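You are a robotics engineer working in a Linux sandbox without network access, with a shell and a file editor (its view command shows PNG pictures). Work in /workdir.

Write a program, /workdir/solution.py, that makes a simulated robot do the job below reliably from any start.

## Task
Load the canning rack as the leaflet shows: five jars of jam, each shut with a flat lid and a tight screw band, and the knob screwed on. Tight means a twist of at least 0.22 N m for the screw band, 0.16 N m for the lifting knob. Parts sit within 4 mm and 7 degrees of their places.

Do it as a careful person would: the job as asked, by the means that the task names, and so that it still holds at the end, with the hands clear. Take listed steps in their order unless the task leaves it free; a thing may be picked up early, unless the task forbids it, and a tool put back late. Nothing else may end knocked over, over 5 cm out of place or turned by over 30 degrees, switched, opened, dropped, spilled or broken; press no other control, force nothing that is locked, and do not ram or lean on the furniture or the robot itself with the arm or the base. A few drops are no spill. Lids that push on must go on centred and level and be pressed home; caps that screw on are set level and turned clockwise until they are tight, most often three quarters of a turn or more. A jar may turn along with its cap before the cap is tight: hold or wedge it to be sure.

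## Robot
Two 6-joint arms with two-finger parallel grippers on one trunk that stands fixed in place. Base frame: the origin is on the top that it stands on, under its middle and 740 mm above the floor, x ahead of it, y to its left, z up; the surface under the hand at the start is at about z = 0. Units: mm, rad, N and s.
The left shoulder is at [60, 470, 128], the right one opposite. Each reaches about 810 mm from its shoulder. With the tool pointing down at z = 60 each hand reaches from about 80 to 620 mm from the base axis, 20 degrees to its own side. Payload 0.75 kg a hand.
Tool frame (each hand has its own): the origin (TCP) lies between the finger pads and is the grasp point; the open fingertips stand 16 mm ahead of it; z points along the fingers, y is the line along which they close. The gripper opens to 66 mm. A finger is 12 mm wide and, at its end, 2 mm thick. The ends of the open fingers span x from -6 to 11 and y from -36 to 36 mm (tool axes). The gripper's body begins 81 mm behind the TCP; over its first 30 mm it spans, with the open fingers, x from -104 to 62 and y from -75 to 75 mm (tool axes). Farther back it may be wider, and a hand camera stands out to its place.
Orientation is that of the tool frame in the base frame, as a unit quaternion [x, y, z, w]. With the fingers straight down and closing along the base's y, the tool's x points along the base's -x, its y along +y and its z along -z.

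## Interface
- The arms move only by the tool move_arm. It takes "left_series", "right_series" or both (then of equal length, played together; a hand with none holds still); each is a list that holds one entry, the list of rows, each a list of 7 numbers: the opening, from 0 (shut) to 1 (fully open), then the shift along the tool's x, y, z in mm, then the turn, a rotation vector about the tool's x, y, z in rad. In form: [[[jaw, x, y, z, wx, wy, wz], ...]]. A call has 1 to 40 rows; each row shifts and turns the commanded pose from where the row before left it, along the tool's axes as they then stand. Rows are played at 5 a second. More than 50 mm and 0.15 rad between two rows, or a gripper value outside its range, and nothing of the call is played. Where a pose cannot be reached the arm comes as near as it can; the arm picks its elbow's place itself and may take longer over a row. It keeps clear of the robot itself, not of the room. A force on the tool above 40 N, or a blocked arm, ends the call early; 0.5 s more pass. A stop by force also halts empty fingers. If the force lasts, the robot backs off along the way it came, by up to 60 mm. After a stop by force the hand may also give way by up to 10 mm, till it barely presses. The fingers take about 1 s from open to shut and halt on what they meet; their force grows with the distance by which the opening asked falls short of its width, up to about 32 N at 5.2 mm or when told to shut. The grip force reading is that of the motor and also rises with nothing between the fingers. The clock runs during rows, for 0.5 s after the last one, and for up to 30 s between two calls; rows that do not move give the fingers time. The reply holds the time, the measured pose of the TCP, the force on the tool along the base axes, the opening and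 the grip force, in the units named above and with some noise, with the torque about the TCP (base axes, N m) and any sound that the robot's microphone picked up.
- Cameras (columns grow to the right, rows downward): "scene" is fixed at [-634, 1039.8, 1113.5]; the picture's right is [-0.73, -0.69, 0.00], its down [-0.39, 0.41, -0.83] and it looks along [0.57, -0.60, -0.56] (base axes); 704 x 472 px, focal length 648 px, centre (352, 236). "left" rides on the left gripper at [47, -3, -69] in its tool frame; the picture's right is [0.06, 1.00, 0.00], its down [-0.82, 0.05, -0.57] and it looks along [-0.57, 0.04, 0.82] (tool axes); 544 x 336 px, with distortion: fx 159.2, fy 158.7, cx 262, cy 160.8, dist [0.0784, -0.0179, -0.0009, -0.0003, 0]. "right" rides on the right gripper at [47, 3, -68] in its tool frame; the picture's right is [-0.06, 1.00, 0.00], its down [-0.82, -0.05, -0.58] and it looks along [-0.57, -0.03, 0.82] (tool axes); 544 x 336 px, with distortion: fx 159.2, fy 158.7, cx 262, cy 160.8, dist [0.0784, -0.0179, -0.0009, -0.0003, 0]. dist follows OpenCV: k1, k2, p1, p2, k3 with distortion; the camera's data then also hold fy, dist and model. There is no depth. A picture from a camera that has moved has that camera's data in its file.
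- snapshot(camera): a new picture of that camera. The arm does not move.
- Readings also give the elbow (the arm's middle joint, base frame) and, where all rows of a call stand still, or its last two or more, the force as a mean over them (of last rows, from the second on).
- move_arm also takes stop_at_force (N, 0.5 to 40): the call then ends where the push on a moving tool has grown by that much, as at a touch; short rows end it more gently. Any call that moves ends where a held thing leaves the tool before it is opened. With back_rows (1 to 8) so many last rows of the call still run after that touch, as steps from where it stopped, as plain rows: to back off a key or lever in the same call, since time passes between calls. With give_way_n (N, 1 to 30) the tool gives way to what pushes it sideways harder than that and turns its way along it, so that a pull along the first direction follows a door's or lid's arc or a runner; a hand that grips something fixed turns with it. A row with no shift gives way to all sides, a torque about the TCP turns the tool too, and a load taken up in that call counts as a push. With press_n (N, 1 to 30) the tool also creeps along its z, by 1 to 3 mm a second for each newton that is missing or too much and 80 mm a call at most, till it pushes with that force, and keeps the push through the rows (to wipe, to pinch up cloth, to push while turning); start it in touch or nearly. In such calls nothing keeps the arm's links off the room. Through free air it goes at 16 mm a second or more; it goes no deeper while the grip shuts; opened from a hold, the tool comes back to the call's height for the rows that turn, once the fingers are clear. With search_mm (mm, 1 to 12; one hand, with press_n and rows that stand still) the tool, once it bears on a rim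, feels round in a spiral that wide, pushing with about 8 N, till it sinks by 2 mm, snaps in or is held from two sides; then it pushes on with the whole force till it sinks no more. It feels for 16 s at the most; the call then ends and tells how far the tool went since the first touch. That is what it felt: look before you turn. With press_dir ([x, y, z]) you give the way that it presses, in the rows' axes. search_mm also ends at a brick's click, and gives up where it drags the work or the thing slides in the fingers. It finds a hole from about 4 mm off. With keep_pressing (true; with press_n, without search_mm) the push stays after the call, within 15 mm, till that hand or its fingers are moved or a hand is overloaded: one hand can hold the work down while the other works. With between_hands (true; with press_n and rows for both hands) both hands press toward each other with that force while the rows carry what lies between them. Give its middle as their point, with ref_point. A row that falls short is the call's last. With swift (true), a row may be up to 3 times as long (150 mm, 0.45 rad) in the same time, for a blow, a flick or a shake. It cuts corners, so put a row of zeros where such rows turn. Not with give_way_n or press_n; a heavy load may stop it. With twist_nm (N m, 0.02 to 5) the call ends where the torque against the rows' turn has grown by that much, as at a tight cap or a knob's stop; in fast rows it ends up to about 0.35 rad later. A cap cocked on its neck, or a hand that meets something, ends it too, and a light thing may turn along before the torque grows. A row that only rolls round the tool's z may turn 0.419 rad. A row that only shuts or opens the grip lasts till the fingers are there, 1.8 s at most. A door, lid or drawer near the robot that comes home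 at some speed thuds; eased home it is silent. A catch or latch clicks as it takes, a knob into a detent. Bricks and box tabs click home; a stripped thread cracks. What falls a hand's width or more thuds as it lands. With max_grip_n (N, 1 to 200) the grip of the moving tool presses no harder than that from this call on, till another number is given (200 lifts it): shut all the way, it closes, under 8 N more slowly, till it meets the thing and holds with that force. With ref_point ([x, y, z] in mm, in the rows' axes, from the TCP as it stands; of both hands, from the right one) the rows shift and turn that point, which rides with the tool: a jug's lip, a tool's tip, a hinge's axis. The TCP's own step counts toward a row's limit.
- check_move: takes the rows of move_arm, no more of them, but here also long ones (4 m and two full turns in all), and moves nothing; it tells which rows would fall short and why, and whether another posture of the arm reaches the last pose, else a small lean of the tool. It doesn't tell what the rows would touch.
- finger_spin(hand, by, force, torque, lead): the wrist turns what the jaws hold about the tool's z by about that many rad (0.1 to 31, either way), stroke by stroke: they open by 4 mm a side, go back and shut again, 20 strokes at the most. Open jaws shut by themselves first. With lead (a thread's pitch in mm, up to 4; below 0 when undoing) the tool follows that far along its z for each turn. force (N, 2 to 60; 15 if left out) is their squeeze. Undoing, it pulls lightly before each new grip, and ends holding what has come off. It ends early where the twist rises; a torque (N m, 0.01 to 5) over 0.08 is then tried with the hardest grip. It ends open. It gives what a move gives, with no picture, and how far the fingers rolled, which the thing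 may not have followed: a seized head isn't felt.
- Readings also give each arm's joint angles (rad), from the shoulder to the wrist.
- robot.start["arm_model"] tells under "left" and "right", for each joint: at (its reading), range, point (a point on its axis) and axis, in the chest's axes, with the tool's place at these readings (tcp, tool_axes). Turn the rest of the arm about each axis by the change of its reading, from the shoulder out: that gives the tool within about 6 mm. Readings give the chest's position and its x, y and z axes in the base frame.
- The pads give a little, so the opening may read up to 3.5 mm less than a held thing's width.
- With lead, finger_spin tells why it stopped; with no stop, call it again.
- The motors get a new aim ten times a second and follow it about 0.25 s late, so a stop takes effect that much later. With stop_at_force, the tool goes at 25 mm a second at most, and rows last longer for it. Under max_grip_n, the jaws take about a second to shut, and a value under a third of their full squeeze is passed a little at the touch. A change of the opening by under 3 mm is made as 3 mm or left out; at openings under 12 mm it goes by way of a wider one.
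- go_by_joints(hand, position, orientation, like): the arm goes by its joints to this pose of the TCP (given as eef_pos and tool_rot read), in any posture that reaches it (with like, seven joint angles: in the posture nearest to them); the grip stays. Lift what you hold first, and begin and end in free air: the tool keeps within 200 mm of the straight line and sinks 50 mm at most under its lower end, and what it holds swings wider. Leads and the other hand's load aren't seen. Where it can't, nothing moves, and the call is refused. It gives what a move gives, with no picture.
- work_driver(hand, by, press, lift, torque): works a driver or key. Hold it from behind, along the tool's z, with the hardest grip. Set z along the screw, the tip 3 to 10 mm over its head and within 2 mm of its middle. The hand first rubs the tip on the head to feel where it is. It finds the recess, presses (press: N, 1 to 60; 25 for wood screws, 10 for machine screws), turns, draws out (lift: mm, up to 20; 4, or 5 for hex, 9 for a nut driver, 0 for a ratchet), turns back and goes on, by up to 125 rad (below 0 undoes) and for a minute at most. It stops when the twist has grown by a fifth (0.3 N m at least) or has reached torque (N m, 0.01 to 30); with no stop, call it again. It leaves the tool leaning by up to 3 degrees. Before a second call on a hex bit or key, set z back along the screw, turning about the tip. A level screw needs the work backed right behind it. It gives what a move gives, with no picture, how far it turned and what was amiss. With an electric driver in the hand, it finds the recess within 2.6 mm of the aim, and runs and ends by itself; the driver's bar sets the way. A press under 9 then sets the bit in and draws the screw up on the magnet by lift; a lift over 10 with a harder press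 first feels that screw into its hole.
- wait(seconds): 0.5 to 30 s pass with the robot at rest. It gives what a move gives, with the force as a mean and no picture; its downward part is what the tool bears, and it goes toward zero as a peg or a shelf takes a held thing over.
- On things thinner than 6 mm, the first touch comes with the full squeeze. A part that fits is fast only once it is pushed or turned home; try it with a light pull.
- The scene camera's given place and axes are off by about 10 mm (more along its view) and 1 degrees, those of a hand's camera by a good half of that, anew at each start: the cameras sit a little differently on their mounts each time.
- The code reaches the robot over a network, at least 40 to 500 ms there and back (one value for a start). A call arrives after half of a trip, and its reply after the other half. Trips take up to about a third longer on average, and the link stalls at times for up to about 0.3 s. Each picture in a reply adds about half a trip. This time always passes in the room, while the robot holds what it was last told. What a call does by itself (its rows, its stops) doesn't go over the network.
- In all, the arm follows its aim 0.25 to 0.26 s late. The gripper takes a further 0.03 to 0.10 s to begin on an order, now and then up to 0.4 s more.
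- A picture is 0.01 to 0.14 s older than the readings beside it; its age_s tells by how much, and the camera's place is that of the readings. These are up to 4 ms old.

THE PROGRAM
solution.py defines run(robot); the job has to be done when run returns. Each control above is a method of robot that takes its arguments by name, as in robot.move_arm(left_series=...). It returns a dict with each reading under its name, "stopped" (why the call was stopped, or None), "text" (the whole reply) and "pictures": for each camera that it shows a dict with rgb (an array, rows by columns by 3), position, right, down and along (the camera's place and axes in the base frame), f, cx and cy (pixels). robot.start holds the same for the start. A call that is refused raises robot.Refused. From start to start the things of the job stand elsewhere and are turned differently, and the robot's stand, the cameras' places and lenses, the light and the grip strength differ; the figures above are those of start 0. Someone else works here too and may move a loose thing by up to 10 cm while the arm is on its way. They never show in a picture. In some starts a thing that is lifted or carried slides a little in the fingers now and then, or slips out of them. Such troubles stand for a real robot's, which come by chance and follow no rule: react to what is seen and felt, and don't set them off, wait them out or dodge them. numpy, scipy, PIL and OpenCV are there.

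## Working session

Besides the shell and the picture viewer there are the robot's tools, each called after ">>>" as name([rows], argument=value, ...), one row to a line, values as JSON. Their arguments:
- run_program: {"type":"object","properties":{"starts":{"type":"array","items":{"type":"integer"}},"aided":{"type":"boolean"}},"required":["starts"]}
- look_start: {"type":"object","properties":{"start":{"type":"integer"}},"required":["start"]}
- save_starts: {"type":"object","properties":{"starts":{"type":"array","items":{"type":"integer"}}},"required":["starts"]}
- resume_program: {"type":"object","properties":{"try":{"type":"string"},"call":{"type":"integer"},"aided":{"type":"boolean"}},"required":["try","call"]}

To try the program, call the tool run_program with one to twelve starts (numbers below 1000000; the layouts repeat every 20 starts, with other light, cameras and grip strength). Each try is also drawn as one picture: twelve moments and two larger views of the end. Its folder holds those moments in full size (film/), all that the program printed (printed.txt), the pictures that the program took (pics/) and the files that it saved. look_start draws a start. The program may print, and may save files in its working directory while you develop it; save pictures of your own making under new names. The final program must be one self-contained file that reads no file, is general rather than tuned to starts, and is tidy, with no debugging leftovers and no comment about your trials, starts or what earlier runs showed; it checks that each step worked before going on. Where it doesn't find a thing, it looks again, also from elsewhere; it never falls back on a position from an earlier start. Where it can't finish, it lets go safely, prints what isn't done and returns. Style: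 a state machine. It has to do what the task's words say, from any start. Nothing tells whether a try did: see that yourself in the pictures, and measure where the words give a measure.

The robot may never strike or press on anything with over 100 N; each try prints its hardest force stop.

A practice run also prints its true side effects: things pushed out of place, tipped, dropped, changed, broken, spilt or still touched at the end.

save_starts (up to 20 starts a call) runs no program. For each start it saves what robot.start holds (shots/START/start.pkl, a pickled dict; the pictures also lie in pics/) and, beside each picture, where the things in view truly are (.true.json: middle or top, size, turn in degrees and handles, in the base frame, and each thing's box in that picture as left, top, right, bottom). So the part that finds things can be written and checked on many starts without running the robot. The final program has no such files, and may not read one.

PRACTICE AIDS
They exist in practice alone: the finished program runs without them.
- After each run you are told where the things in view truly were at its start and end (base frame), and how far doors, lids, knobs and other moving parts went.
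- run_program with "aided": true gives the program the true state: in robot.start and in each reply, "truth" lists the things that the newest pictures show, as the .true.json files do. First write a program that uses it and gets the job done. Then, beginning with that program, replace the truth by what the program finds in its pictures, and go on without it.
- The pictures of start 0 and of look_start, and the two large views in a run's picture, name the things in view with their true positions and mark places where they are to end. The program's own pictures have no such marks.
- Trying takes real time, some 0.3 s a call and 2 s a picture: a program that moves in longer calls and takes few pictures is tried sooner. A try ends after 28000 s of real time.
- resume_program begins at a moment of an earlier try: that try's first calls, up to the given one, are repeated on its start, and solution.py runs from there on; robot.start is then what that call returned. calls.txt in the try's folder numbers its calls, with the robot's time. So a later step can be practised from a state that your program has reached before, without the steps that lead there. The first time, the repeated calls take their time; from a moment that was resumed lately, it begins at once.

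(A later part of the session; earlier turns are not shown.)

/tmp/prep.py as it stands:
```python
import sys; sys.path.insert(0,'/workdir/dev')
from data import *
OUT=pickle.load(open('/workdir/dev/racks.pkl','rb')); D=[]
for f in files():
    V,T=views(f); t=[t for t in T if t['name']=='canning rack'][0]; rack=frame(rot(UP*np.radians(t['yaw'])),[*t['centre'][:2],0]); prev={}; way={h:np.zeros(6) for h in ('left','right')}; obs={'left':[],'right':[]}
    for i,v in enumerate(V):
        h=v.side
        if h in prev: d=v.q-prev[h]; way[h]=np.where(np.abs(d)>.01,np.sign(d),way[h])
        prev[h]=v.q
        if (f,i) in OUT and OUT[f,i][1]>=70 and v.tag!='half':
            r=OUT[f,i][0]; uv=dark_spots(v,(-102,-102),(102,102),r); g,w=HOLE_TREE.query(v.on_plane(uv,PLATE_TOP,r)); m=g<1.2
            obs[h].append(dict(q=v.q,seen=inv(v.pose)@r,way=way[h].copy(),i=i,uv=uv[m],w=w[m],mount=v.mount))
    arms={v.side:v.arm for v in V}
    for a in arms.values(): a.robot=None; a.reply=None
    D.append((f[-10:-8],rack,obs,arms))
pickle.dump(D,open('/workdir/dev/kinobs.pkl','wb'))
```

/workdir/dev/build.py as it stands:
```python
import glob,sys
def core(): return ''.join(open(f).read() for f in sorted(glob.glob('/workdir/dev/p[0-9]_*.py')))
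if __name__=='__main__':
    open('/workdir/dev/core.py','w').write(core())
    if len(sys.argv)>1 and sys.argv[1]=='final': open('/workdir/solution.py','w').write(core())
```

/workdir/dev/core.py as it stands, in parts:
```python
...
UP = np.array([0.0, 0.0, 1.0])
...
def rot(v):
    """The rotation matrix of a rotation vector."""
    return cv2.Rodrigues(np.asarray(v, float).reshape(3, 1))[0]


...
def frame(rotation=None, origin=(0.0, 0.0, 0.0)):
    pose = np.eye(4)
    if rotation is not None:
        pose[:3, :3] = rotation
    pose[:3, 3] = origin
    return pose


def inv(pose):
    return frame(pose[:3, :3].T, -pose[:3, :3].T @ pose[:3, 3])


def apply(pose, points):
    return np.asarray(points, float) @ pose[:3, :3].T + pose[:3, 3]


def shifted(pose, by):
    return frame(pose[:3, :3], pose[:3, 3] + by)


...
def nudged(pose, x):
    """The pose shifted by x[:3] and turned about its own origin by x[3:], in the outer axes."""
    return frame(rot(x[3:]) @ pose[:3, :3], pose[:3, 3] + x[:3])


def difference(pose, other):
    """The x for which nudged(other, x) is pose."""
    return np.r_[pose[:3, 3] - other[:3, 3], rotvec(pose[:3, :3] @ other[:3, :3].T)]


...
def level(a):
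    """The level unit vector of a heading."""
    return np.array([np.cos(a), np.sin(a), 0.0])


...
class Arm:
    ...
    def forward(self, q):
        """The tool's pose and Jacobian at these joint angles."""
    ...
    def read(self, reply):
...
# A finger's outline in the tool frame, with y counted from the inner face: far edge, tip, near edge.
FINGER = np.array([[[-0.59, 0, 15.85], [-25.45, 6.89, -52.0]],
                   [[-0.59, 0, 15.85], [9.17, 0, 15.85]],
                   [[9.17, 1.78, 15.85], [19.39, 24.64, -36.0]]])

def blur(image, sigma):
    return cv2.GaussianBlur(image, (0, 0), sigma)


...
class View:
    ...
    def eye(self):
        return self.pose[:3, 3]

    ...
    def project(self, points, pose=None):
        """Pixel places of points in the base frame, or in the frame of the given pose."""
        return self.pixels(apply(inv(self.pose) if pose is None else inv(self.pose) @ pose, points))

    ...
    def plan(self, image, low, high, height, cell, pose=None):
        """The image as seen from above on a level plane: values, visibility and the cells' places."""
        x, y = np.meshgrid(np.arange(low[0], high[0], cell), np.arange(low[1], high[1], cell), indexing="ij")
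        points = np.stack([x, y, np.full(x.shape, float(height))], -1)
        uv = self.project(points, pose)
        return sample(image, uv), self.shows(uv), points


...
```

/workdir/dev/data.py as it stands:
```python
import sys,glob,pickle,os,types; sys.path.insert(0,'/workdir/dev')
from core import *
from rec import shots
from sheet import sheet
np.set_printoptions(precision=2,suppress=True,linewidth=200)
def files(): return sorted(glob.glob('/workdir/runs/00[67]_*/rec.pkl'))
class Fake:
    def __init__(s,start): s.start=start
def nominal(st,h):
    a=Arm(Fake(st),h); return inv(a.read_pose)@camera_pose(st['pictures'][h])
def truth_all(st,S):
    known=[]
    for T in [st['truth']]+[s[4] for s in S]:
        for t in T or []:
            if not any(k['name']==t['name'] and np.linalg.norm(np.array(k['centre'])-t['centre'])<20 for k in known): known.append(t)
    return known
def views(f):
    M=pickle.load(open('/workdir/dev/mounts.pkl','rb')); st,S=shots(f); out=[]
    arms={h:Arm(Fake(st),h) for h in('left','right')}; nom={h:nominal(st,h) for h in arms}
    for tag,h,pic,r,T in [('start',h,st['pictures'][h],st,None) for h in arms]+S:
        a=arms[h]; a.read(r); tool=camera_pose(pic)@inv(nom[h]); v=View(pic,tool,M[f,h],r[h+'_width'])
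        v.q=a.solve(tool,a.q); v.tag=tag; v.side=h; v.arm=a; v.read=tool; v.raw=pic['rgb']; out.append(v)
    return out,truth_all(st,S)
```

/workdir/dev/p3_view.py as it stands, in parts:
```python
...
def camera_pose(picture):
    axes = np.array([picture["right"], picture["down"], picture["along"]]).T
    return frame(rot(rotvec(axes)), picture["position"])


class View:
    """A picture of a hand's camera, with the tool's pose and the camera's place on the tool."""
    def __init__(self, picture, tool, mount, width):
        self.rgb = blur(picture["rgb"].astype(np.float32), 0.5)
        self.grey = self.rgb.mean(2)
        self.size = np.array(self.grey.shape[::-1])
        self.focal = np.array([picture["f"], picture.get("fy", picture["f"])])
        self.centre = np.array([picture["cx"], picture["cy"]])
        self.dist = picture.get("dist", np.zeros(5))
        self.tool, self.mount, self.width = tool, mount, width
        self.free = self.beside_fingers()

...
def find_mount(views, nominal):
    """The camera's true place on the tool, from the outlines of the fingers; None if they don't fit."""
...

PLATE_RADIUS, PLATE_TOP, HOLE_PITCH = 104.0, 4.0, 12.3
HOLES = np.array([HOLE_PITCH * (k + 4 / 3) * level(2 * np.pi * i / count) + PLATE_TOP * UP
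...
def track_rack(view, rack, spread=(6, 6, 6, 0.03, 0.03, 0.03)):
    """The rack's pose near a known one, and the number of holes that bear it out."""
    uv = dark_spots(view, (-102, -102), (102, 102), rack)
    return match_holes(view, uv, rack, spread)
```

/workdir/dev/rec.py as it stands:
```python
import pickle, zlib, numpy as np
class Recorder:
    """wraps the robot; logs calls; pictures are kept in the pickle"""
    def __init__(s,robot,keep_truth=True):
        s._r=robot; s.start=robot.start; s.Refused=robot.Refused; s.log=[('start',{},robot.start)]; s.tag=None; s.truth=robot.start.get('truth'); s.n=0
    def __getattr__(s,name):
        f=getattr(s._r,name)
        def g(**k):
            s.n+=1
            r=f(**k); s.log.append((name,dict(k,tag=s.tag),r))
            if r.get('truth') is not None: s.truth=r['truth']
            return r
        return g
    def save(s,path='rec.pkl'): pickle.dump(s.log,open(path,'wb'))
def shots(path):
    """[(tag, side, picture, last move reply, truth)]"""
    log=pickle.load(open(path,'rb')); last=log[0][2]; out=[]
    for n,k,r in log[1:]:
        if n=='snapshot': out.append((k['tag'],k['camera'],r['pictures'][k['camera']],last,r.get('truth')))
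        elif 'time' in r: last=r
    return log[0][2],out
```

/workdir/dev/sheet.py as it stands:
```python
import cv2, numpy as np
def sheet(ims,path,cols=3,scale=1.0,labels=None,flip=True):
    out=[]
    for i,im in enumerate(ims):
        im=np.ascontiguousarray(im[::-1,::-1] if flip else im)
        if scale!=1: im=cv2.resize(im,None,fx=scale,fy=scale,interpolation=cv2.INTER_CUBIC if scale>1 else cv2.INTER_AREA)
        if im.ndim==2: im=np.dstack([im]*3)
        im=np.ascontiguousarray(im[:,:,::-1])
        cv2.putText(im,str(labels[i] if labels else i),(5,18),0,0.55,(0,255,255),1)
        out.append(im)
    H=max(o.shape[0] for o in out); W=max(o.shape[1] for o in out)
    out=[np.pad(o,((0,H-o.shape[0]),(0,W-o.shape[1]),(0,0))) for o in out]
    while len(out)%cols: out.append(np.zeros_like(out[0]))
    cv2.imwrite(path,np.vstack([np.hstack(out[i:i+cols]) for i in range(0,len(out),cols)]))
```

```bash
cd /workdir; sed -i 's/self.centre = np.array(\[picture\["cx"\], picture\["cy"\]\])/self.centre = np.array([picture["cx"], picture["cy"]]) - 0.5/' dev/p3_view.py; python3 dev/build.py
cat > /tmp/m.py <<'E'
import sys; sys.path.insert(0,'/workdir/dev')
from data import *
M={}; X=[]
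for f in files():
    st,S=shots(f)
    for h in('left','right'):
        nom=nominal(st,h); i=[k for k,s in enumerate(S) if s[0]=='half' and s[1]==h][0]
        M[f,h]=find_mount([View(s[2],camera_pose(s[2])@inv(nom),nom,s[3][h+'_width']) for s in (S[i-1],S[i])],nom); X.append(difference(M[f,h],nom)*[1,1,1,57.3,57.3,57.3])
pickle.dump(M,open('/workdir/dev/mounts.pkl','wb')); X=np.array(X); print(X.mean(0),X.std(0)/40**.5)
OUT=pickle.load(open('/workdir/dev/racks.pkl','rb'))
for f in files():
    V,T=views(f)
    for i,v in enumerate(V):
        if (f,i) in OUT: r,n=track_rack(v,OUT[f,i][0]); r,n=track_rack(v,r,(50,50,50,.2,.2,.2)); OUT[f,i]=(r,n,OUT[f,i][2])
pickle.dump(OUT,open('/workdir/dev/racks.pkl','wb'))
E
python3 /tmp/m.py; python3 /tmp/prep.py
cat > dev/kinfit.py <<'E'
import sys; sys.path.insert(0,'/workdir/dev')
from data import *
D=pickle.load(open('/workdir/dev/kinobs.pkl','rb'))
W=np.array([2,2,2,1/.002,1/.002,1/.002])
def grav(a,q):
    P,J=a.forward(q); c=P[:3,3]-120*P[:3,2]; return (J[2]+np.cross(J[3:].T,c-P[:3,3])[:,2])/400
for d in D:
    for h in d[2]:
        for o in d[2][h]: o['g']=grav(d[3][h],o['q'])
NG=19
def res(d,x,g):
    name,rack,obs,arms=d; r=nudged(rack,np.r_[x[12:14],0,0,0,x[14]]); out=[]
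    for k,h in enumerate(('left','right')):
        for o in obs[h]:
            seen=frame(o['seen'][:3,:3],o['seen'][:3,3]*(1+g[18]))
            p=arms[h].forward(o['q']+x[6*k:6*k+6]+g[:6]*o['way']+g[6:12]*o['g'])[0]@frame(rot(g[15:18]),g[12:15])
            out.append(difference(p@o['mount']@seen,r)*W)
    return np.r_[np.ravel(out),x[:12]/.04,x[12:14]/.5,x[14]/.006]
def solve(use):
    g=np.zeros(NG); X=np.zeros((len(D),15)); hx=np.r_[np.full(12,1e-5),1e-3,1e-3,1e-5]; hg=np.r_[np.full(12,1e-5),[1e-3]*3,[1e-5]*4]; pg=np.r_[np.full(12,.05),[10]*3,[.05]*4]
    for it in range(5):
        A=np.diag(1/pg[use]**2); b=g[use]/pg[use]**2; keep=[]
        for d,x in zip(D,X):
            r=res(d,x,g); w=1/np.sqrt(1+(r/3)**2) if it>1 else 1+0*r
            Jx=np.stack([(res(d,x+e,g)-r)/e.sum() for e in np.diag(hx)],1)*w[:,None]; Jg=np.stack([(res(d,x,g+e)-r)/e.sum() for e in np.diag(hg)[use]],1)*w[:,None] if use else np.zeros((len(r),0))
            H=np.linalg.solve(Jx.T@Jx,Jx.T); K=Jg-Jx@(H@Jg); A=A+K.T@K; b=b+K.T@(r*w); keep.append((H,r*w,Jg))
        dg=-np.linalg.solve(A,b) if use else np.zeros(0); g[use]+=dg
        for x,(H,r,Jg) in zip(X,keep): x-=H@(r+Jg@dg)
    R=np.vstack([res(d,x,g)[:-15].reshape(-1,6)/W for d,x in zip(D,X)])*[1,1,1,57.3,57.3,57.3]
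    print('rms',np.sqrt((R**2).mean(0)),'scale%%%.2f'%(g[18]*100),'\n back',np.degrees(g[:6]),'grav',np.degrees(g[6:12]),'tool',g[12:15],np.degrees(g[15:18]),'\n off mean',np.degrees(X[:,:12].mean(0)),'\n sd',np.degrees(X[:,:12].std(0)))
    return g,X,R
if __name__=='__main__':
    solve([18]); solve([0,1,2,3,4,5,7,8,18]); g,X,R=solve(list(range(NG)))
E
python3 dev/kinfit.py
```

```text
[ 0.38 -0.68 -1.25  0.08  0.19 -0.01] [0.67 0.41 1.08 0.07 0.06 0.07]
rms [0.48 0.61 0.52 0.1  0.1  0.05] scale%-2.18 
 back [0. 0. 0. 0. 0. 0.] grav [0. 0. 0. 0. 0. 0.] tool [0. 0. 0.] [0. 0. 0.] 
 off mean [ 0.   -0.01  0.36 -0.19 -0.82 -1.13 -0.11 -0.08  0.46  0.16 -0.69 -0.15] 
 sd [1.21 0.74 0.87 2.65 2.23 2.84 1.08 0.42 0.37 2.81 1.61 1.47]
rms [0.51 0.59 0.49 0.1  0.1  0.05] scale%-2.13 
 back [0.02 0.02 0.   0.01 0.   0.02] grav [ 0.   -0.09  0.16  0.    0.    0.  ] tool [0. 0. 0.] [0. 0. 0.] 
 off mean [ 0.03 -0.17  0.53 -0.19 -0.81 -1.09 -0.09 -0.24  0.62  0.17 -0.68 -0.15] 
 sd [1.2  0.74 0.88 2.65 2.23 2.85 1.09 0.43 0.39 2.81 1.61 1.47]
rms [0.4  0.39 0.47 0.08 0.09 0.06] scale%-2.42 
 back [ 0.01  0.01 -0.01 -0.    0.01  0.01] grav [ 0.   -0.06 -0.02 -2.04 -0.64 -0.  ] tool [-0.89 -0.1   2.37] [-0.06 -0.15  0.4 ] 
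 off mean [ 0.08 -0.19  0.25 -0.05 -0.59 -0.62 -0.04 -0.16  0.18  0.21 -0.29 -0.56] 
 sd [1.22 0.73 0.86 2.65 2.23 2.88 1.11 0.43 0.39 2.8  1.61 1.47]
```

```bash
cd /workdir
sed -i 's/PLATE_RADIUS, PLATE_TOP, HOLE_PITCH = 104.0, 4.0, 12.3/PLATE_RADIUS, PLATE_TOP, HOLE_PITCH = 101.0, 2.0, 12.0/' dev/p3_view.py; python3 dev/build.py
python3 - <<'E'
import pickle,sys; sys.path.insert(0,'/workdir/dev')
from data import *
OUT=pickle.load(open('/workdir/dev/racks.pkl','rb'))
for f in files():
    V,T=views(f)
    for i,v in enumerate(V):
        if (f,i) in OUT:
            r=OUT[f,i][0]; c=apply(r,[0,0,4.]); c=v.eye+(c-v.eye)*12/12.3; r=frame(r[:3,:3],c-2*r[:3,2])
            r,n=track_rack(v,r,(50,50,50,.2,.2,.2)); OUT[f,i]=(r,n,OUT[f,i][2])
pickle.dump(OUT,open('/workdir/dev/racks.pkl','wb'))
E
python3 /tmp/prep.py; cat > /tmp/a.py <<'E'
import sys; sys.path.insert(0,'/workdir/dev')
from kinfit import *
solve([]); solve([12,13,14,15,16]); solve([12,13,14,15,16,18,7,8]); 
E
python3 /tmp/a.py
```

```text
rms [0.62 0.91 0.54 0.11 0.11 0.05] scale%0.00 
 back [0. 0. 0. 0. 0. 0.] grav [0. 0. 0. 0. 0. 0.] tool [0. 0. 0.] [0. 0. 0.] 
 off mean [ 0.08  0.08  0.73 -0.18 -1.25 -1.09 -0.04 -0.08  0.95  0.17 -1.16 -0.04] 
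 sd [1.19 0.78 0.94 2.65 2.23 2.83 1.1  0.45 0.43 2.81 1.62 1.49]
rms [0.4  0.41 0.5  0.09 0.09 0.06] scale%0.00 
 back [0. 0. 0. 0. 0. 0.] grav [0. 0. 0. 0. 0. 0.] tool [-0.9  -0.39  3.48] [-0.04 -0.17  0.  ] 
 off mean [ 0.06 -0.09  0.37 -0.04 -0.7  -1.04 -0.07 -0.05  0.28  0.24 -0.42 -0.18] 
 sd [1.23 0.72 0.86 2.65 2.23 2.86 1.11 0.44 0.39 2.8  1.62 1.47]
rms [0.41 0.42 0.5  0.09 0.1  0.06] scale%-0.03 
 back [0. 0. 0. 0. 0. 0.] grav [ 0.   -0.11 -0.62  0.    0.    0.  ] tool [-1.1  -0.34  3.65] [-0.06 -0.14  0.  ] 
 off mean [ 0.1  -0.27 -0.01 -0.05 -0.75 -1.   -0.02 -0.22 -0.11  0.2  -0.44 -0.14] 
 sd [1.23 0.72 0.86 2.65 2.24 2.87 1.12 0.44 0.4  2.8  1.62 1.47]
```

```bash
cd /workdir; sed -i 's/^NG=19/NG=20/; s/r=nudged(rack,np.r_\[x\[12:14\],0,0,0,x\[14\]\])/r=nudged(rack,np.r_[x[12:14],g[19],0,0,x[14]])/; s/\[1e-5\]\*4\]; pg=np.r_\[np.full(12,.05),\[10\]\*3,\[.05\]\*4\]/[1e-5]*4,1e-3]; pg=np.r_[np.full(12,.05),[10]*3,[.05]*4,10]/; s/(g\[18\]\*100),/(g[18]*100),"plate",g[19]+PLATE_TOP,/' dev/kinfit.py;  cat > /tmp/a.py <<'E'
import sys; sys.path.insert(0,'/workdir/dev')
from kinfit import *
solve([19]); solve([12,13,15,16,19]); solve([12,13,14,15,16,19]); solve([12,13,14,15,16,18,19,7,8]); 
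E
python3 /tmp/a.py; cat shots/0/pics/*right*.true.json | head -c 1500
```

```text
rms [0.44 0.43 0.54 0.1  0.1  0.05] scale%0.00 plate 7.65341174746257 
 back [0. 0. 0. 0. 0. 0.] grav [0. 0. 0. 0. 0. 0.] tool [0. 0. 0.] [0. 0. 0.] 
 off mean [ 0.15 -0.07 -0.09 -0.18 -0.36 -0.94 -0.06 -0.18  0.02  0.17 -0.18 -0.19] 
 sd [1.21 0.74 0.88 2.66 2.23 2.84 1.1  0.42 0.37 2.81 1.6  1.45]
rms [0.39 0.4  0.49 0.09 0.1  0.06] scale%0.00 plate 6.700578093657726 
 back [0. 0. 0. 0. 0. 0.] grav [0. 0. 0. 0. 0. 0.] tool [-0.75  0.    0.  ] [-0.05 -0.15  0.  ] 
 off mean [ 0.07 -0.05  0.07 -0.05 -0.47 -1.03 -0.07 -0.08  0.09  0.21 -0.21 -0.19] 
 sd [1.22 0.71 0.83 2.65 2.23 2.86 1.09 0.42 0.38 2.8  1.61 1.46]
rms [0.39 0.39 0.49 0.09 0.1  0.06] scale%0.00 plate 9.645139330371425 
 back [0. 0. 0. 0. 0. 0.] grav [0. 0. 0. 0. 0. 0.] tool [-0.71  0.26 -2.37] [-0.06 -0.14  0.  ] 
 off mean [ 0.07 -0.01 -0.1  -0.05 -0.34 -1.04 -0.08 -0.09 -0.01  0.2  -0.11 -0.19] 
 sd [1.21 0.7  0.82 2.66 2.22 2.86 1.08 0.42 0.37 2.8  1.61 1.45]
rms [0.4  0.4  0.49 0.09 0.1  0.06] scale%-0.02 plate 9.24236784056313 
 back [0. 0. 0. 0. 0. 0.] grav [ 0.   -0.09 -0.06  0.    0.    0.  ] tool [-0.87  0.23 -1.94] [-0.07 -0.12  0.  ] 
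 off mean [ 0.1  -0.15 -0.06 -0.05 -0.39 -1.01 -0.04 -0.22  0.01  0.18 -0.14 -0.16] 
 sd [1.2  0.7  0.83 2.66 2.23 2.87 1.09 0.42 0.37 2.8  1.61 1.45]
{"time_s": 0.0, "things": [{"name": "canning rack", "centre": [404.0, -63.0, 50.0], "size": [208.0, 208.0, 100.0], "yaw": -89.0, "tilt": 0, "foot_top_z": [0.0, 100.0], "box": [269, 70, 376, 174]}, {"name": "canning jar", "centre": [288.0, -244.0, 41.0], "size": [55.0, 55.0, 66.0], "yaw": 36.0, "tilt": 0, "foot_top_z": [8.0, 74.0], "box": [192, 47, 239, 93]}, {"name": "flat lid", "centre": [291.0, 107.0, 19.0], "size": [50.0, 50.0, 5.0], "yaw": 90.0, "tilt": 0, "foot_top_z": [16.0, 21.0], "box": [431, 36, 475, 77]}, {"name": "canning jar", "centre": [383.0, -258.0, 41.0], "size": [55.0, 55.0, 66.0], "yaw": 93.0, "tilt": 0, "foot_top_z": [8.0, 74.0], "box": [201, 110, 238, 150]}, {"name": "flat lid", "centre": [375.0, 107.0, 19.0], "size": [50.0, 50.0, 5.0], "yaw": 90.0, "tilt": 0, "foot_top_z": [16.0, 21.0], "box": [404, 100, 441, 128]}, {"name": "canning jar", "centre": [492.0, -278.0, 41.0], "size": [55.0, 55.0, 66.0], "yaw": -81.0, "tilt": 0, "foot_top_z": [8.0, 74.0], "box": [205, 157, 236, 192]}, {"name": "flat lid", "centre": [459.0, 107.0, 19.0], "size": [50.0, 50.0, 5.0], "yaw": 90.0, "tilt": 0, "foot_top_z": [16.0, 21.0], "box": [395, 143, 415, 150]}, {"name": "canning jar", "centre": [302.0, -349.0, 41.0], "size": [55.0, 55.0, 66.0], "yaw": 93.0, "tilt": 0, "foot_top_z": [8.0, 74.0], "box": [119, 59, 180, 104]}, {"name": "flat lid", "centre": [291.0, 189.0, 19.0], "size": [50.0, 50.0, 5.0], "yaw": 90.0, "tilt": 0, "foot_top_z": [16.0, 21.0], "box": [490, 33, 536, 74]
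```

```bash
cd /workdir; python3 - <<'E'
import re,sys,numpy as np; sys.path.insert(0,'dev')
from core import *
F=apply(frame(rot(np.radians([0,-.15,0])),[-.75,0,0]),FINGER.reshape(-1,3)).round(2); print(F.tolist())
s=open('dev/p3_view.py').read()
a=s.index('FINGER = np.array'); b=s.index('def blur')
f=lambda i:'[%g, %g, %g]'%tuple(F[i])
s=s[:a]+'FINGER = np.array([[%s, %s],\n                   [%s, %s],\n                   [%s, %s]])\n\n\n'%tuple(f(i) for i in range(6))+s[b:]
s=s.replace('101.0, 2.0, 12.0','101.0, 7.5, 12.0')
open('dev/p3_view.py','w').write(s)
E
python3 dev/build.py
python3 - <<'E'
import pickle,sys; sys.path.insert(0,'/workdir/dev')
from data import *
OUT=pickle.load(open('/workdir/dev/racks.pkl','rb'))
for k,(r,n,b) in OUT.items(): OUT[k]=(shifted(r,-5.5*r[:3,2]),n,b)
pickle.dump(OUT,open('/workdir/dev/racks.pkl','wb'))
E
python3 /tmp/m.py; python3 /tmp/prep.py; cat > /tmp/a.py <<'E'
import sys; sys.path.insert(0,'/workdir/dev')
from kinfit import *
solve([12,13,15,16,19]); g,X,R=solve([])
pickle.dump({f:x for f,x in zip(files(),X)},open('/workdir/dev/offsets.pkl','wb'))
E
python3 /tmp/a.py
cat >> dev/data.py <<'E'
def cviews(f):
    V,T=views(f); x=pickle.load(open('/workdir/dev/offsets.pkl','rb'))[f]
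    for v in V: v.tool=v.arm.forward(v.q+(x[:6] if v.side=='left' else x[6:12]))[0]
    t=[t for t in T if t['name']=='canning rack'][0]
    return V,T,nudged(frame(rot(UP*np.radians(t['yaw'])),[*t['centre'][:2],0]),np.r_[x[12:14],0,0,0,x[14]])
def circle(r,z,n=90,c=(0,0)): a=np.linspace(0,2*np.pi,n); return np.stack([c[0]+r*np.cos(a),c[1]+r*np.sin(a),0*a+z],1)
def crop(v,centre,half,zoom,lines=(),gamma=.8,dots=()):
    c=np.round(v.project(np.array(centre,float))).astype(int); M=np.array([[zoom,0,zoom*(half-c[0])+zoom/2-.5],[0,zoom,zoom*(half-c[1])+zoom/2-.5]],float)
    im=cv2.warpAffine((255*(v.raw/255.)**gamma).astype('u1'),M,(int(2*half*zoom),)*2,flags=cv2.INTER_CUBIC)
    for k,uv in enumerate(lines):
        for p in (uv@M[:,:2].T+M[:,2]).round().astype(int): cv2.circle(im,tuple(int(t) for t in p),1 if zoom>5 else 0,[(0,255,0),(0,255,255),(255,255,0),(255,0,255),(80,80,255),(255,255,255)][k%6],-1)
    return im
E
cat > /tmp/a.py <<'E'
import sys; sys.path.insert(0,'/workdir/dev')
from data import *
ims=[]
for k in (2,7):
    V,T,rack=cviews(files()[k])
    for v in V:
        if v.tag[0]=='near' and v.tag[1]['name']=='canning jar' and v.tag[1]['tilt']==0 and len(ims)<2:
            t=v.tag[1]; P=frame(None,[*t['centre'][:2],8]); ims.append(crop(v,t['centre'],50,8,[v.project(circle(r,z,40),P) for r,z in((25,66),(22,66),(22,58),(27.5,50),(27.5,0))]))
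    if k==2:
      for v in V:
        if v.tag[0]=='near' and v.tag[1]['name']=='canning jar' and v.tag[1]['tilt']==0: last=v
      for t in T:
        if t['name']=='canning jar' and t['tilt']==0 and 60<np.linalg.norm(np.array(t['centre'])[:2]-V[16].tool[:2,3])<130 and len(ims)<3:
            v=V[16];P=frame(None,[*t['centre'][:2],8]); ims.append(crop(v,t['centre'],66,6,[v.project(circle(r,z,40),P) for r,z in((25,66),(22,66),(22,58),(27.5,50),(27.5,0))]))
      v=V[18]; ims.append(crop(v,rack[:3,3],100,4,[v.project(np.vstack([circle(31,28,30,72*level(np.radians(90+72*j))) for j in range(5)]),rack),v.project(circle(101,7.5),rack),v.project(np.array([[0,0,z] for z in(7.5,90,100)]),rack)]))
sheet(ims,'/workdir/v/a.png',cols=2)
E
python3 /tmp/a.py
```

```text
[[-1.38, 0.0, 15.85], [-26.06, 6.89, -52.07], [-1.38, 0.0, 15.85], [8.38, 0.0, 15.87], [8.38, 1.78, 15.87], [18.73, 24.64, -35.95]]
[-0.19 -0.68 -1.14  0.08  0.05 -0.01] [0.67 0.41 1.08 0.07 0.06 0.07]
rms [0.39 0.4  0.49 0.09 0.1  0.06] scale%0.00 plate 6.691710062650127 
 back [0. 0. 0. 0. 0. 0.] grav [0. 0. 0. 0. 0. 0.] tool [-0.01  0.    0.  ] [-0.06 -0.01  0.  ] 
 off mean [ 0.07 -0.05  0.08 -0.05 -0.47 -1.03 -0.07 -0.08  0.09  0.21 -0.22 -0.19] 
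 sd [1.21 0.7  0.83 2.65 2.23 2.86 1.09 0.42 0.38 2.8  1.61 1.46]
rms [0.41 0.39 0.49 0.09 0.1  0.06] scale%0.00 plate 7.5 
 back [0. 0. 0. 0. 0. 0.] grav [0. 0. 0. 0. 0. 0.] tool [0. 0. 0.] [0. 0. 0.] 
 off mean [ 0.09 -0.04 -0.08 -0.09 -0.3  -0.99 -0.1  -0.13  0.    0.25 -0.13 -0.24] 
 sd [1.22 0.7  0.83 2.65 2.23 2.86 1.09 0.43 0.38 2.8  1.61 1.45]
```

View /workdir/v/a.png

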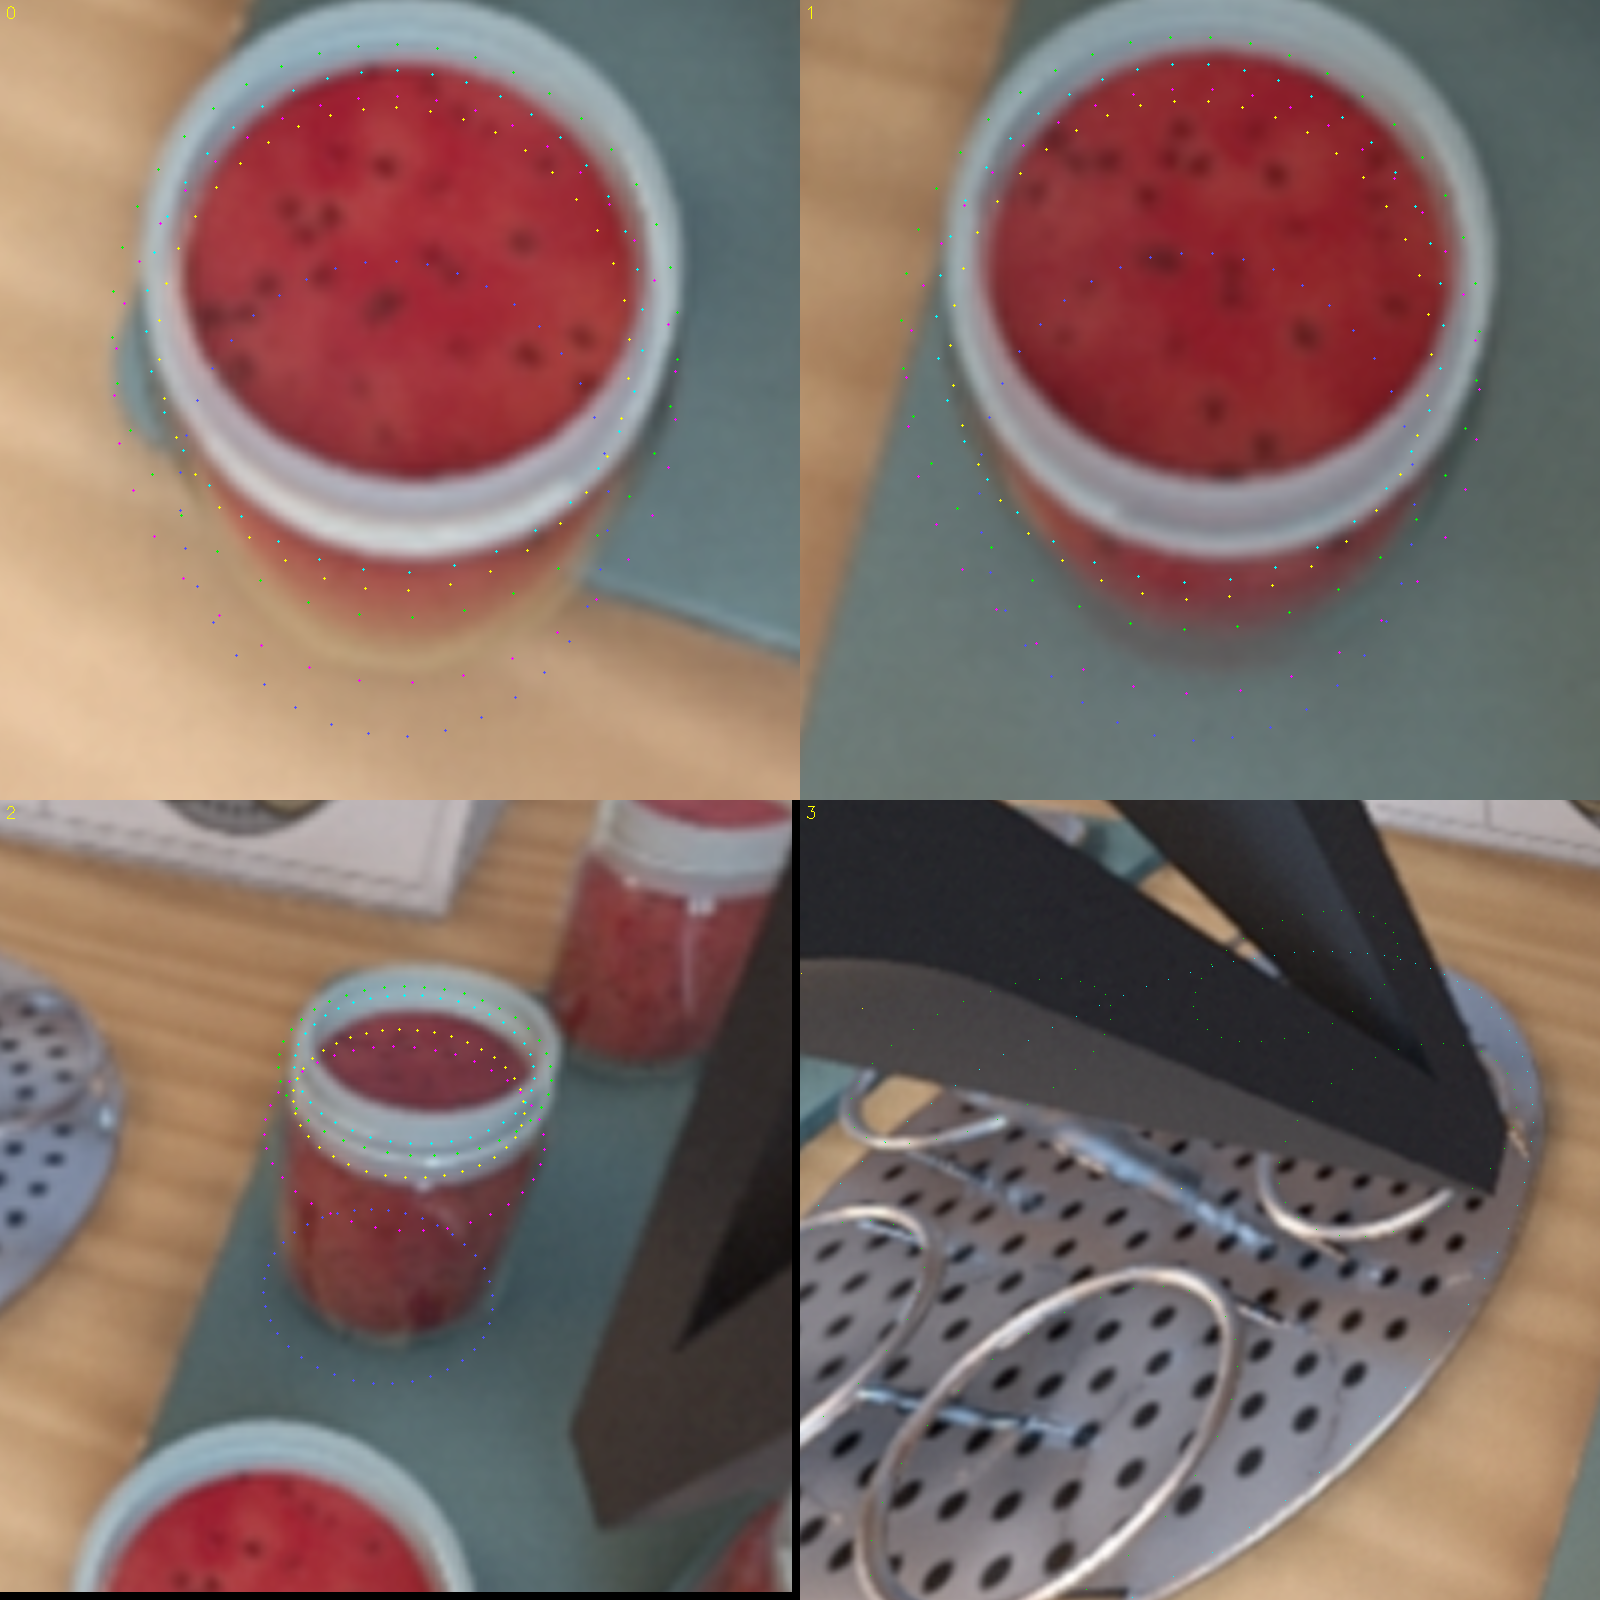

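```bash
cd /workdir; cat > /tmp/a.py <<'E'
import sys; sys.path.insert(0,'/workdir/dev')
from data import *
for k in (2,7,0,5):
    V,T,rack=cviews(files()[k])
    for t in T:
        if t['name']=='canning jar' and t['tilt']==0:
            line=''
            for i,v in enumerate(V):
                if v.side!='right': continue
                c=np.array(t['centre']); red=(v.rgb[...,0]-v.rgb[...,1]*1.0)/(v.rgb[...,0]+v.rgb[...,1]+10)
                im,seen,P=v.plan(red,c[:2]-45,c[:2]+45,70,.5)
                if not seen[25:-25,25:-25].all() or np.linalg.norm(v.eye[:2]-c[:2])>.6*(v.eye[2]-70): continue
                lab,n=ndimage.label(im>.3); l=lab[90,90]
                if l: line+=' %d:%s'%(i,(P[lab==l].mean(0)-c)[:2].round(1))
            print(k,t['centre'],t['yaw'],line)
E
python3 /tmp/a.py
```

```text
2 [254.0, -260.0, 41.0] 153.0  10:[ 5.9 -0.1] 15:[ 5.8 -0.1]
2 [367.0, -250.0, 41.0] 95.0  11:[ 6.6 -1.2] 17:[ 6.4 -1.2] 18:[ 6.1 -1.2]
2 [484.0, -291.0, 41.0] 39.0 
2 [290.0, -344.0, 41.0] 95.0 
7 [233.0, -224.0, 41.0] 124.0  10:[-2.2 -0.2] 15:[-2.3 -0.1] 16:[-2.3 -0.1]
7 [336.0, -242.0, 41.0] 92.0  1:[-2.4 -1.9] 11:[-2.7 -1.6] 17:[-2.5 -1.6] 18:[-2.8 -1.4]
7 [446.0, -219.0, 41.0] 176.0 
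7 [384.0, -366.0, 41.0] 69.0  11:[-2.5 -2.5]
0 [288.0, -244.0, 41.0] 36.0  1:[-4.3 -0.9] 10:[-4.5 -0.1] 13:[-4.1 -0.3] 14:[-4.4 -0.4]
0 [383.0, -258.0, 41.0] 93.0  11:[-4.1 -0.3] 15:[-4.1 -0.2] 16:[-4.4 -0.6]
0 [492.0, -277.0, 41.0] -81.0  17:[-3.8 -0.6] 18:[-4.1 -0.7]
0 [302.0, -349.0, 41.0] 93.0  11:[-3.6 -0.7] 13:[-3.1 -0.6]
0 [388.0, -344.0, 41.0] 93.0  11:[-3.5 -0.3] 15:[-3.5 -0. ]
5 [255.0, -227.0, 41.0] 40.0  1:[-1.9 -0. ] 10:[-3.1  0.6] 15:[-1.6  0.6] 16:[-1.8  0.1]
5 [365.0, -247.0, 41.0] 93.0  11:[-0.9 -0.4] 17:[-0.9 -0.6] 18:[-1.  -0.8]
5 [477.0, -254.0, 41.0] 134.0 
5 [357.0, -361.0, 41.0] -107.0  11:[-1.4 -0.2] 17:[-1.4 -0.4]
```

```bash
cd /workdir; cat > /tmp/a.py <<'E'
import sys; sys.path.insert(0,'/workdir/dev')
from data import *
X=pickle.load(open('/workdir/dev/offsets.pkl','rb'))
for k in range(0,20,2):
    V,T,rack=cviews(files()[k]); o={'canning jar':[],'flat lid':[]}
    for t in T:
        if t['name'] in o and t['tilt']==0:
            jar=t['name']=='canning jar'; z=70 if jar else 20
            for i,v in enumerate(V):
                c=np.array(t['centre']); red=(v.rgb[...,0]-v.rgb[...,1]*1.0)/(v.rgb[...,0]+v.rgb[...,1]+10)
                im,seen,P=v.plan(red,c[:2]-45,c[:2]+45,z,.5)
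                if not seen[25:-25,25:-25].all() or np.linalg.norm(v.eye[:2]-c[:2])>.6*(v.eye[2]-z): continue
                lab,n=ndimage.label(im>(.3 if jar else -.04)); l=lab[90,90]
                if l and (lab==l).sum()<9000: o[t['name']].append((P[lab==l].mean(0)-c)[:2])
    x=X[files()[k]]; print(k,'jar',np.median(o['canning jar'],0),'lid',np.median(o['flat lid'],0),'rack',x[12:14],'%.2f'%np.degrees(x[14]),'yaw',[t['yaw'] for t in T if t['name']=='canning rack'],np.degrees(x[:12]).round(1))
E
python3 /tmp/a.py
```

```text
0 jar [-4.08 -0.42] lid [-4.76  0.57] rack [-4.76 -0.4 ] -0.02 yaw [-89.0] [-0.7 -0.1 -0.1  1.5  1.8 -2.5  0.2 -0.2  0.2 -0.4  0.8 -1.2]
2 jar [ 6.12 -1.16] lid [8.68 0.56] rack [ 6.42 -0.35] -0.52 yaw [-87.0] [-0.4 -0.7  1.2  2.5 -4.1  0.8 -0.7 -0.2  0.1  1.4 -1.7 -1.3]
4 jar [10.39  2.45] lid [4.32 1.86] rack [7.62 1.87] 0.87 yaw [-84.0] [-2.5 -0.6  0.3  4.9 -0.4 -5.6  0.6 -0.2  0.1  0.1 -4.  -0.9]
6 jar [0.37 3.26] lid [-1.15  3.35] rack [-0.2   2.62] 0.33 yaw [-90.0] [-0.4  2.  -2.5 -2.1  4.4 -1.7 -1.3 -0.9  0.6  4.5 -1.1 -0.7]
8 jar [ 2.26 -0.6 ] lid [0.02 1.6 ] rack [ 0.77 -0.05] 0.66 yaw [-86.0] [ 0.1 -0.4  0.4  0.1 -0.7 -1.9  2.1  0.6 -0.7 -4.6 -0.3  2.7]
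10 jar [-6.63 -0.95] lid [-5.77  0.43] rack [-6.65 -0.8 ] 0.19 yaw [-90.0] [ 1.7  0.2 -0.4 -3.3  1.2 -1.8  0.2  0.  -0.2 -0.9  2.4  1.4]
12 jar [2.24 1.44] lid [-0.76  2.24] rack [0.48 0.98] 0.57 yaw [-101.0] [-0.1 -0.1 -0.2 -0.5  0.8  2.1 -0.3 -0.6  0.5  1.9 -1.7 -0.4]
14 jar [3.06 2.38] lid [5.02 2.4 ] rack [3.69 2.1 ] -0.15 yaw [-97.0] [-1.4 -1.7  1.8  4.4 -3.   1.  -1.5 -0.7  0.5  4.  -1.2 -1.2]
16 jar [-2.74 -3.09] lid [ 5.17 -1.04] rack [-0.06 -0.64] -0.62 yaw [0.0] [ 2.6  0.   0.  -4.1 -3.3  1.3 -0.9  0.4 -0.6  0.3  2.4 -2. ]
18 jar [-0.28  0.13] lid [0.99 0.18] rack [0.41 0.07] -0.14 yaw [-90.0] [ 0.1 -0.  -0.1 -0.2 -0.3  1.1 -1.2 -0.3 -0.1  2.9  0.5  0.8]
```

```bash
cd /workdir
sed -i 's#x\[12:14\]/.5,x\[14\]/.006#x[12:14]/10,x[14]/.02#' dev/kinfit.py; cat > /tmp/a.py <<'E'
import sys; sys.path.insert(0,'/workdir/dev')
from kinfit import *
solve([12,13,15,16,19]); solve([7,8,12,13,14,15,16,18,19]); g,X,R=solve([])
pickle.dump({f:x for f,x in zip(files(),X)},open('/workdir/dev/offsets.pkl','wb')); print(X[:,12:].T*[[1],[1],[57.3]])
E
python3 /tmp/a.py
```

```text
rms [0.3  0.29 0.44 0.08 0.1  0.06] scale%0.00 plate 6.409484530769279 
 back [0. 0. 0. 0. 0. 0.] grav [0. 0. 0. 0. 0. 0.] tool [-0.91 -0.08  0.  ] [-0.05  0.    0.  ] 
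 off mean [-0.05  0.03  0.05 -0.04 -0.52 -1.17 -0.15 -0.02  0.06  0.21 -0.27 -0.23] 
 sd [1.23 0.5  0.51 2.65 2.11 2.77 1.03 0.4  0.38 2.8  1.58 1.44]
rms [0.3  0.29 0.44 0.08 0.1  0.06] scale%0.00 plate 7.362177499969581 
 back [0. 0. 0. 0. 0. 0.] grav [ 0.   -0.04 -0.16  0.    0.    0.  ] tool [-0.91  0.13 -0.71] [-0.06  0.02  0.  ] 
 off mean [-0.03 -0.05 -0.08 -0.05 -0.5  -1.15 -0.13 -0.08 -0.07  0.2  -0.24 -0.21] 
 sd [1.22 0.49 0.5  2.66 2.1  2.78 1.03 0.4  0.39 2.8  1.58 1.44]
rms [0.33 0.3  0.44 0.08 0.1  0.06] scale%0.00 plate 7.5 
 back [0. 0. 0. 0. 0. 0.] grav [0. 0. 0. 0. 0. 0.] tool [0. 0. 0.] [0. 0. 0.] 
 off mean [ 0.03  0.02 -0.15 -0.08 -0.29 -1.06 -0.16 -0.06 -0.09  0.24 -0.11 -0.28] 
 sd [1.24 0.48 0.48 2.65 2.1  2.77 1.04 0.39 0.37 2.81 1.57 1.44]
[[-5.22  2.11  9.61 -5.75  7.59 -2.01 -2.82 -2.98  5.09  2.2  -7.32 -6.01  1.9   2.53  5.73  3.68  0.83  3.98  1.    3.39]
 [-0.65  4.7  -3.    0.28  2.91  0.03  7.3  -1.93 -1.23 -0.35 -1.15  0.13  2.38 -5.2   2.07  1.8  -2.34 -2.31  0.   -4.29]
 [-0.02  0.55 -0.94  0.36  0.95 -0.52  0.75 -0.16  0.54  0.43  0.21  0.2   0.73 -0.72 -0.35  0.47 -0.81 -0.83 -0.16 -0.75]]
```

```bash
cd /workdir; python3 - <<'E'
import re,sys,numpy as np; sys.path.insert(0,'dev')
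from core import *
F=(FINGER.reshape(-1,3)+[-.9,0,0]).round(2)
s=open('dev/p3_view.py').read()
a=s.index('FINGER = np.array'); b=s.index('def blur')
f=lambda i:'[%g, %g, %g]'%tuple(F[i])
s=s[:a]+'FINGER = np.array([[%s, %s],\n                   [%s, %s],\n                   [%s, %s]])\n\n\n'%tuple(f(i) for i in range(6))+s[b:]
s=s.replace('101.0, 7.5, 12.0','101.0, 6.5, 12.0')
open('dev/p3_view.py','w').write(s)
s=open('dev/data.py').read()
s=s.replace("    return V,T,nudged(frame(rot(UP*np.radians(t['yaw'])),[*t['centre'][:2],0]),np.r_[x[12:14],0,0,0,x[14]])","""    r0=frame(rot(UP*np.radians(t['yaw'])),[*t['centre'][:2],0]); r=nudged(r0,np.r_[x[12:14],0,0,0,x[14]]); W=r@inv(r0)
    for t in T+[v.tag[1] for v in V if not isinstance(v.tag,str)]: t['c']=apply(W,t['centre'])
    return V,T,r""")
open('dev/data.py','w').write(s)
E
python3 dev/build.py; python3 /tmp/m.py; python3 /tmp/prep.py; cat > /tmp/a.py <<'E'
import sys; sys.path.insert(0,'/workdir/dev')
from kinfit import *
g,X,R=solve([])
pickle.dump({f:x for f,x in zip(files(),X)},open('/workdir/dev/offsets.pkl','wb'))
ims=[]
V,T,rack=cviews(files()[2])
B=[v for v in V if v.tag[0]=='near' and v.tag[1]['name']=='screw band']; L=[v for v in V if v.tag[0]=='near' and v.tag[1]['name']=='flat lid']
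for v in (B[0],B[2]):
    t=v.tag[1]; P=frame(None,t['c']); ims.append(crop(v,t['c'],45,6,[v.project(circle(r,z,30),P) for r,z in((28.5,7.5),(20,7.5),(28.5,-7.5))])); print(t)
v=L[0]; t=v.tag[1]; ims.append(crop(v,t['c'],45,6,[v.project(circle(r,z,30),frame(None,[*t['c'][:2],0])) for r,z in((25,21),(25,16))]))
V,T,rack=cviews(files()[1])
for v in V:
    if v.tag[0]=='near' and v.tag[1]['name'] in('lifting knob',):
        t=v.tag[1]; ims.append(crop(v,t['c'],30,9,[v.project(circle(r,z,30),frame(None,t['c'])) for r,z in((16,13),(16,-3),(8.5,-13))]))
L=[v for v in V if v.tag[0]=='near' and v.tag[1]['name']=='flat lid']
v=L[0]; t=v.tag[1]; ims.append(crop(v,t['c'],45,6,[v.project(circle(r,z,30),frame(None,[*t['c'][:2],0])) for r,z in((25,21),(25,16))]))
v=[v for v in V if v.tag[0]=='near' and v.tag[1]['name']=='canning jar'][0]; t=v.tag[1]
ims.append(crop(v,t['c']+[0,0,25],45,6,[v.project(circle(r,z,30),frame(None,t['c']-[0,0,33])) for r,z in((25,66),(22,66),(22,58),(27,52))]))
sheet(ims,'/workdir/v/a.png',cols=3)
E
python3 /tmp/a.py
```

```text
[-1.09 -0.68 -1.14  0.08  0.05 -0.01] [0.67 0.41 1.08 0.07 0.06 0.07]
rms [0.3  0.29 0.44 0.08 0.1  0.06] scale%0.00 plate 6.5 
 back [0. 0. 0. 0. 0. 0.] grav [0. 0. 0. 0. 0. 0.] tool [0. 0. 0.] [0. 0. 0.] 
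 off mean [-0.03  0.06 -0.02 -0.07 -0.46 -1.16 -0.18 -0.04  0.08  0.25 -0.29 -0.26] 
 sd [1.23 0.51 0.51 2.65 2.1  2.77 1.03 0.4  0.38 2.81 1.58 1.44]
{'name': 'screw band', 'centre': [293.0, 265.0, 16.0], 'size': [57.0, 57.0, 15.0], 'yaw': 93.0, 'tilt': 0, 'foot_top_z': [8.0, 23.0], 'c': array([309.76, 263.02,  16.  ])}
{'name': 'screw band', 'centre': [493.0, 255.0, 16.0], 'size': [57.0, 57.0, 15.0], 'yaw': -99.0, 'tilt': 0, 'foot_top_z': [8.0, 23.0], 'c': array([509.55, 249.48,  16.  ])}
```

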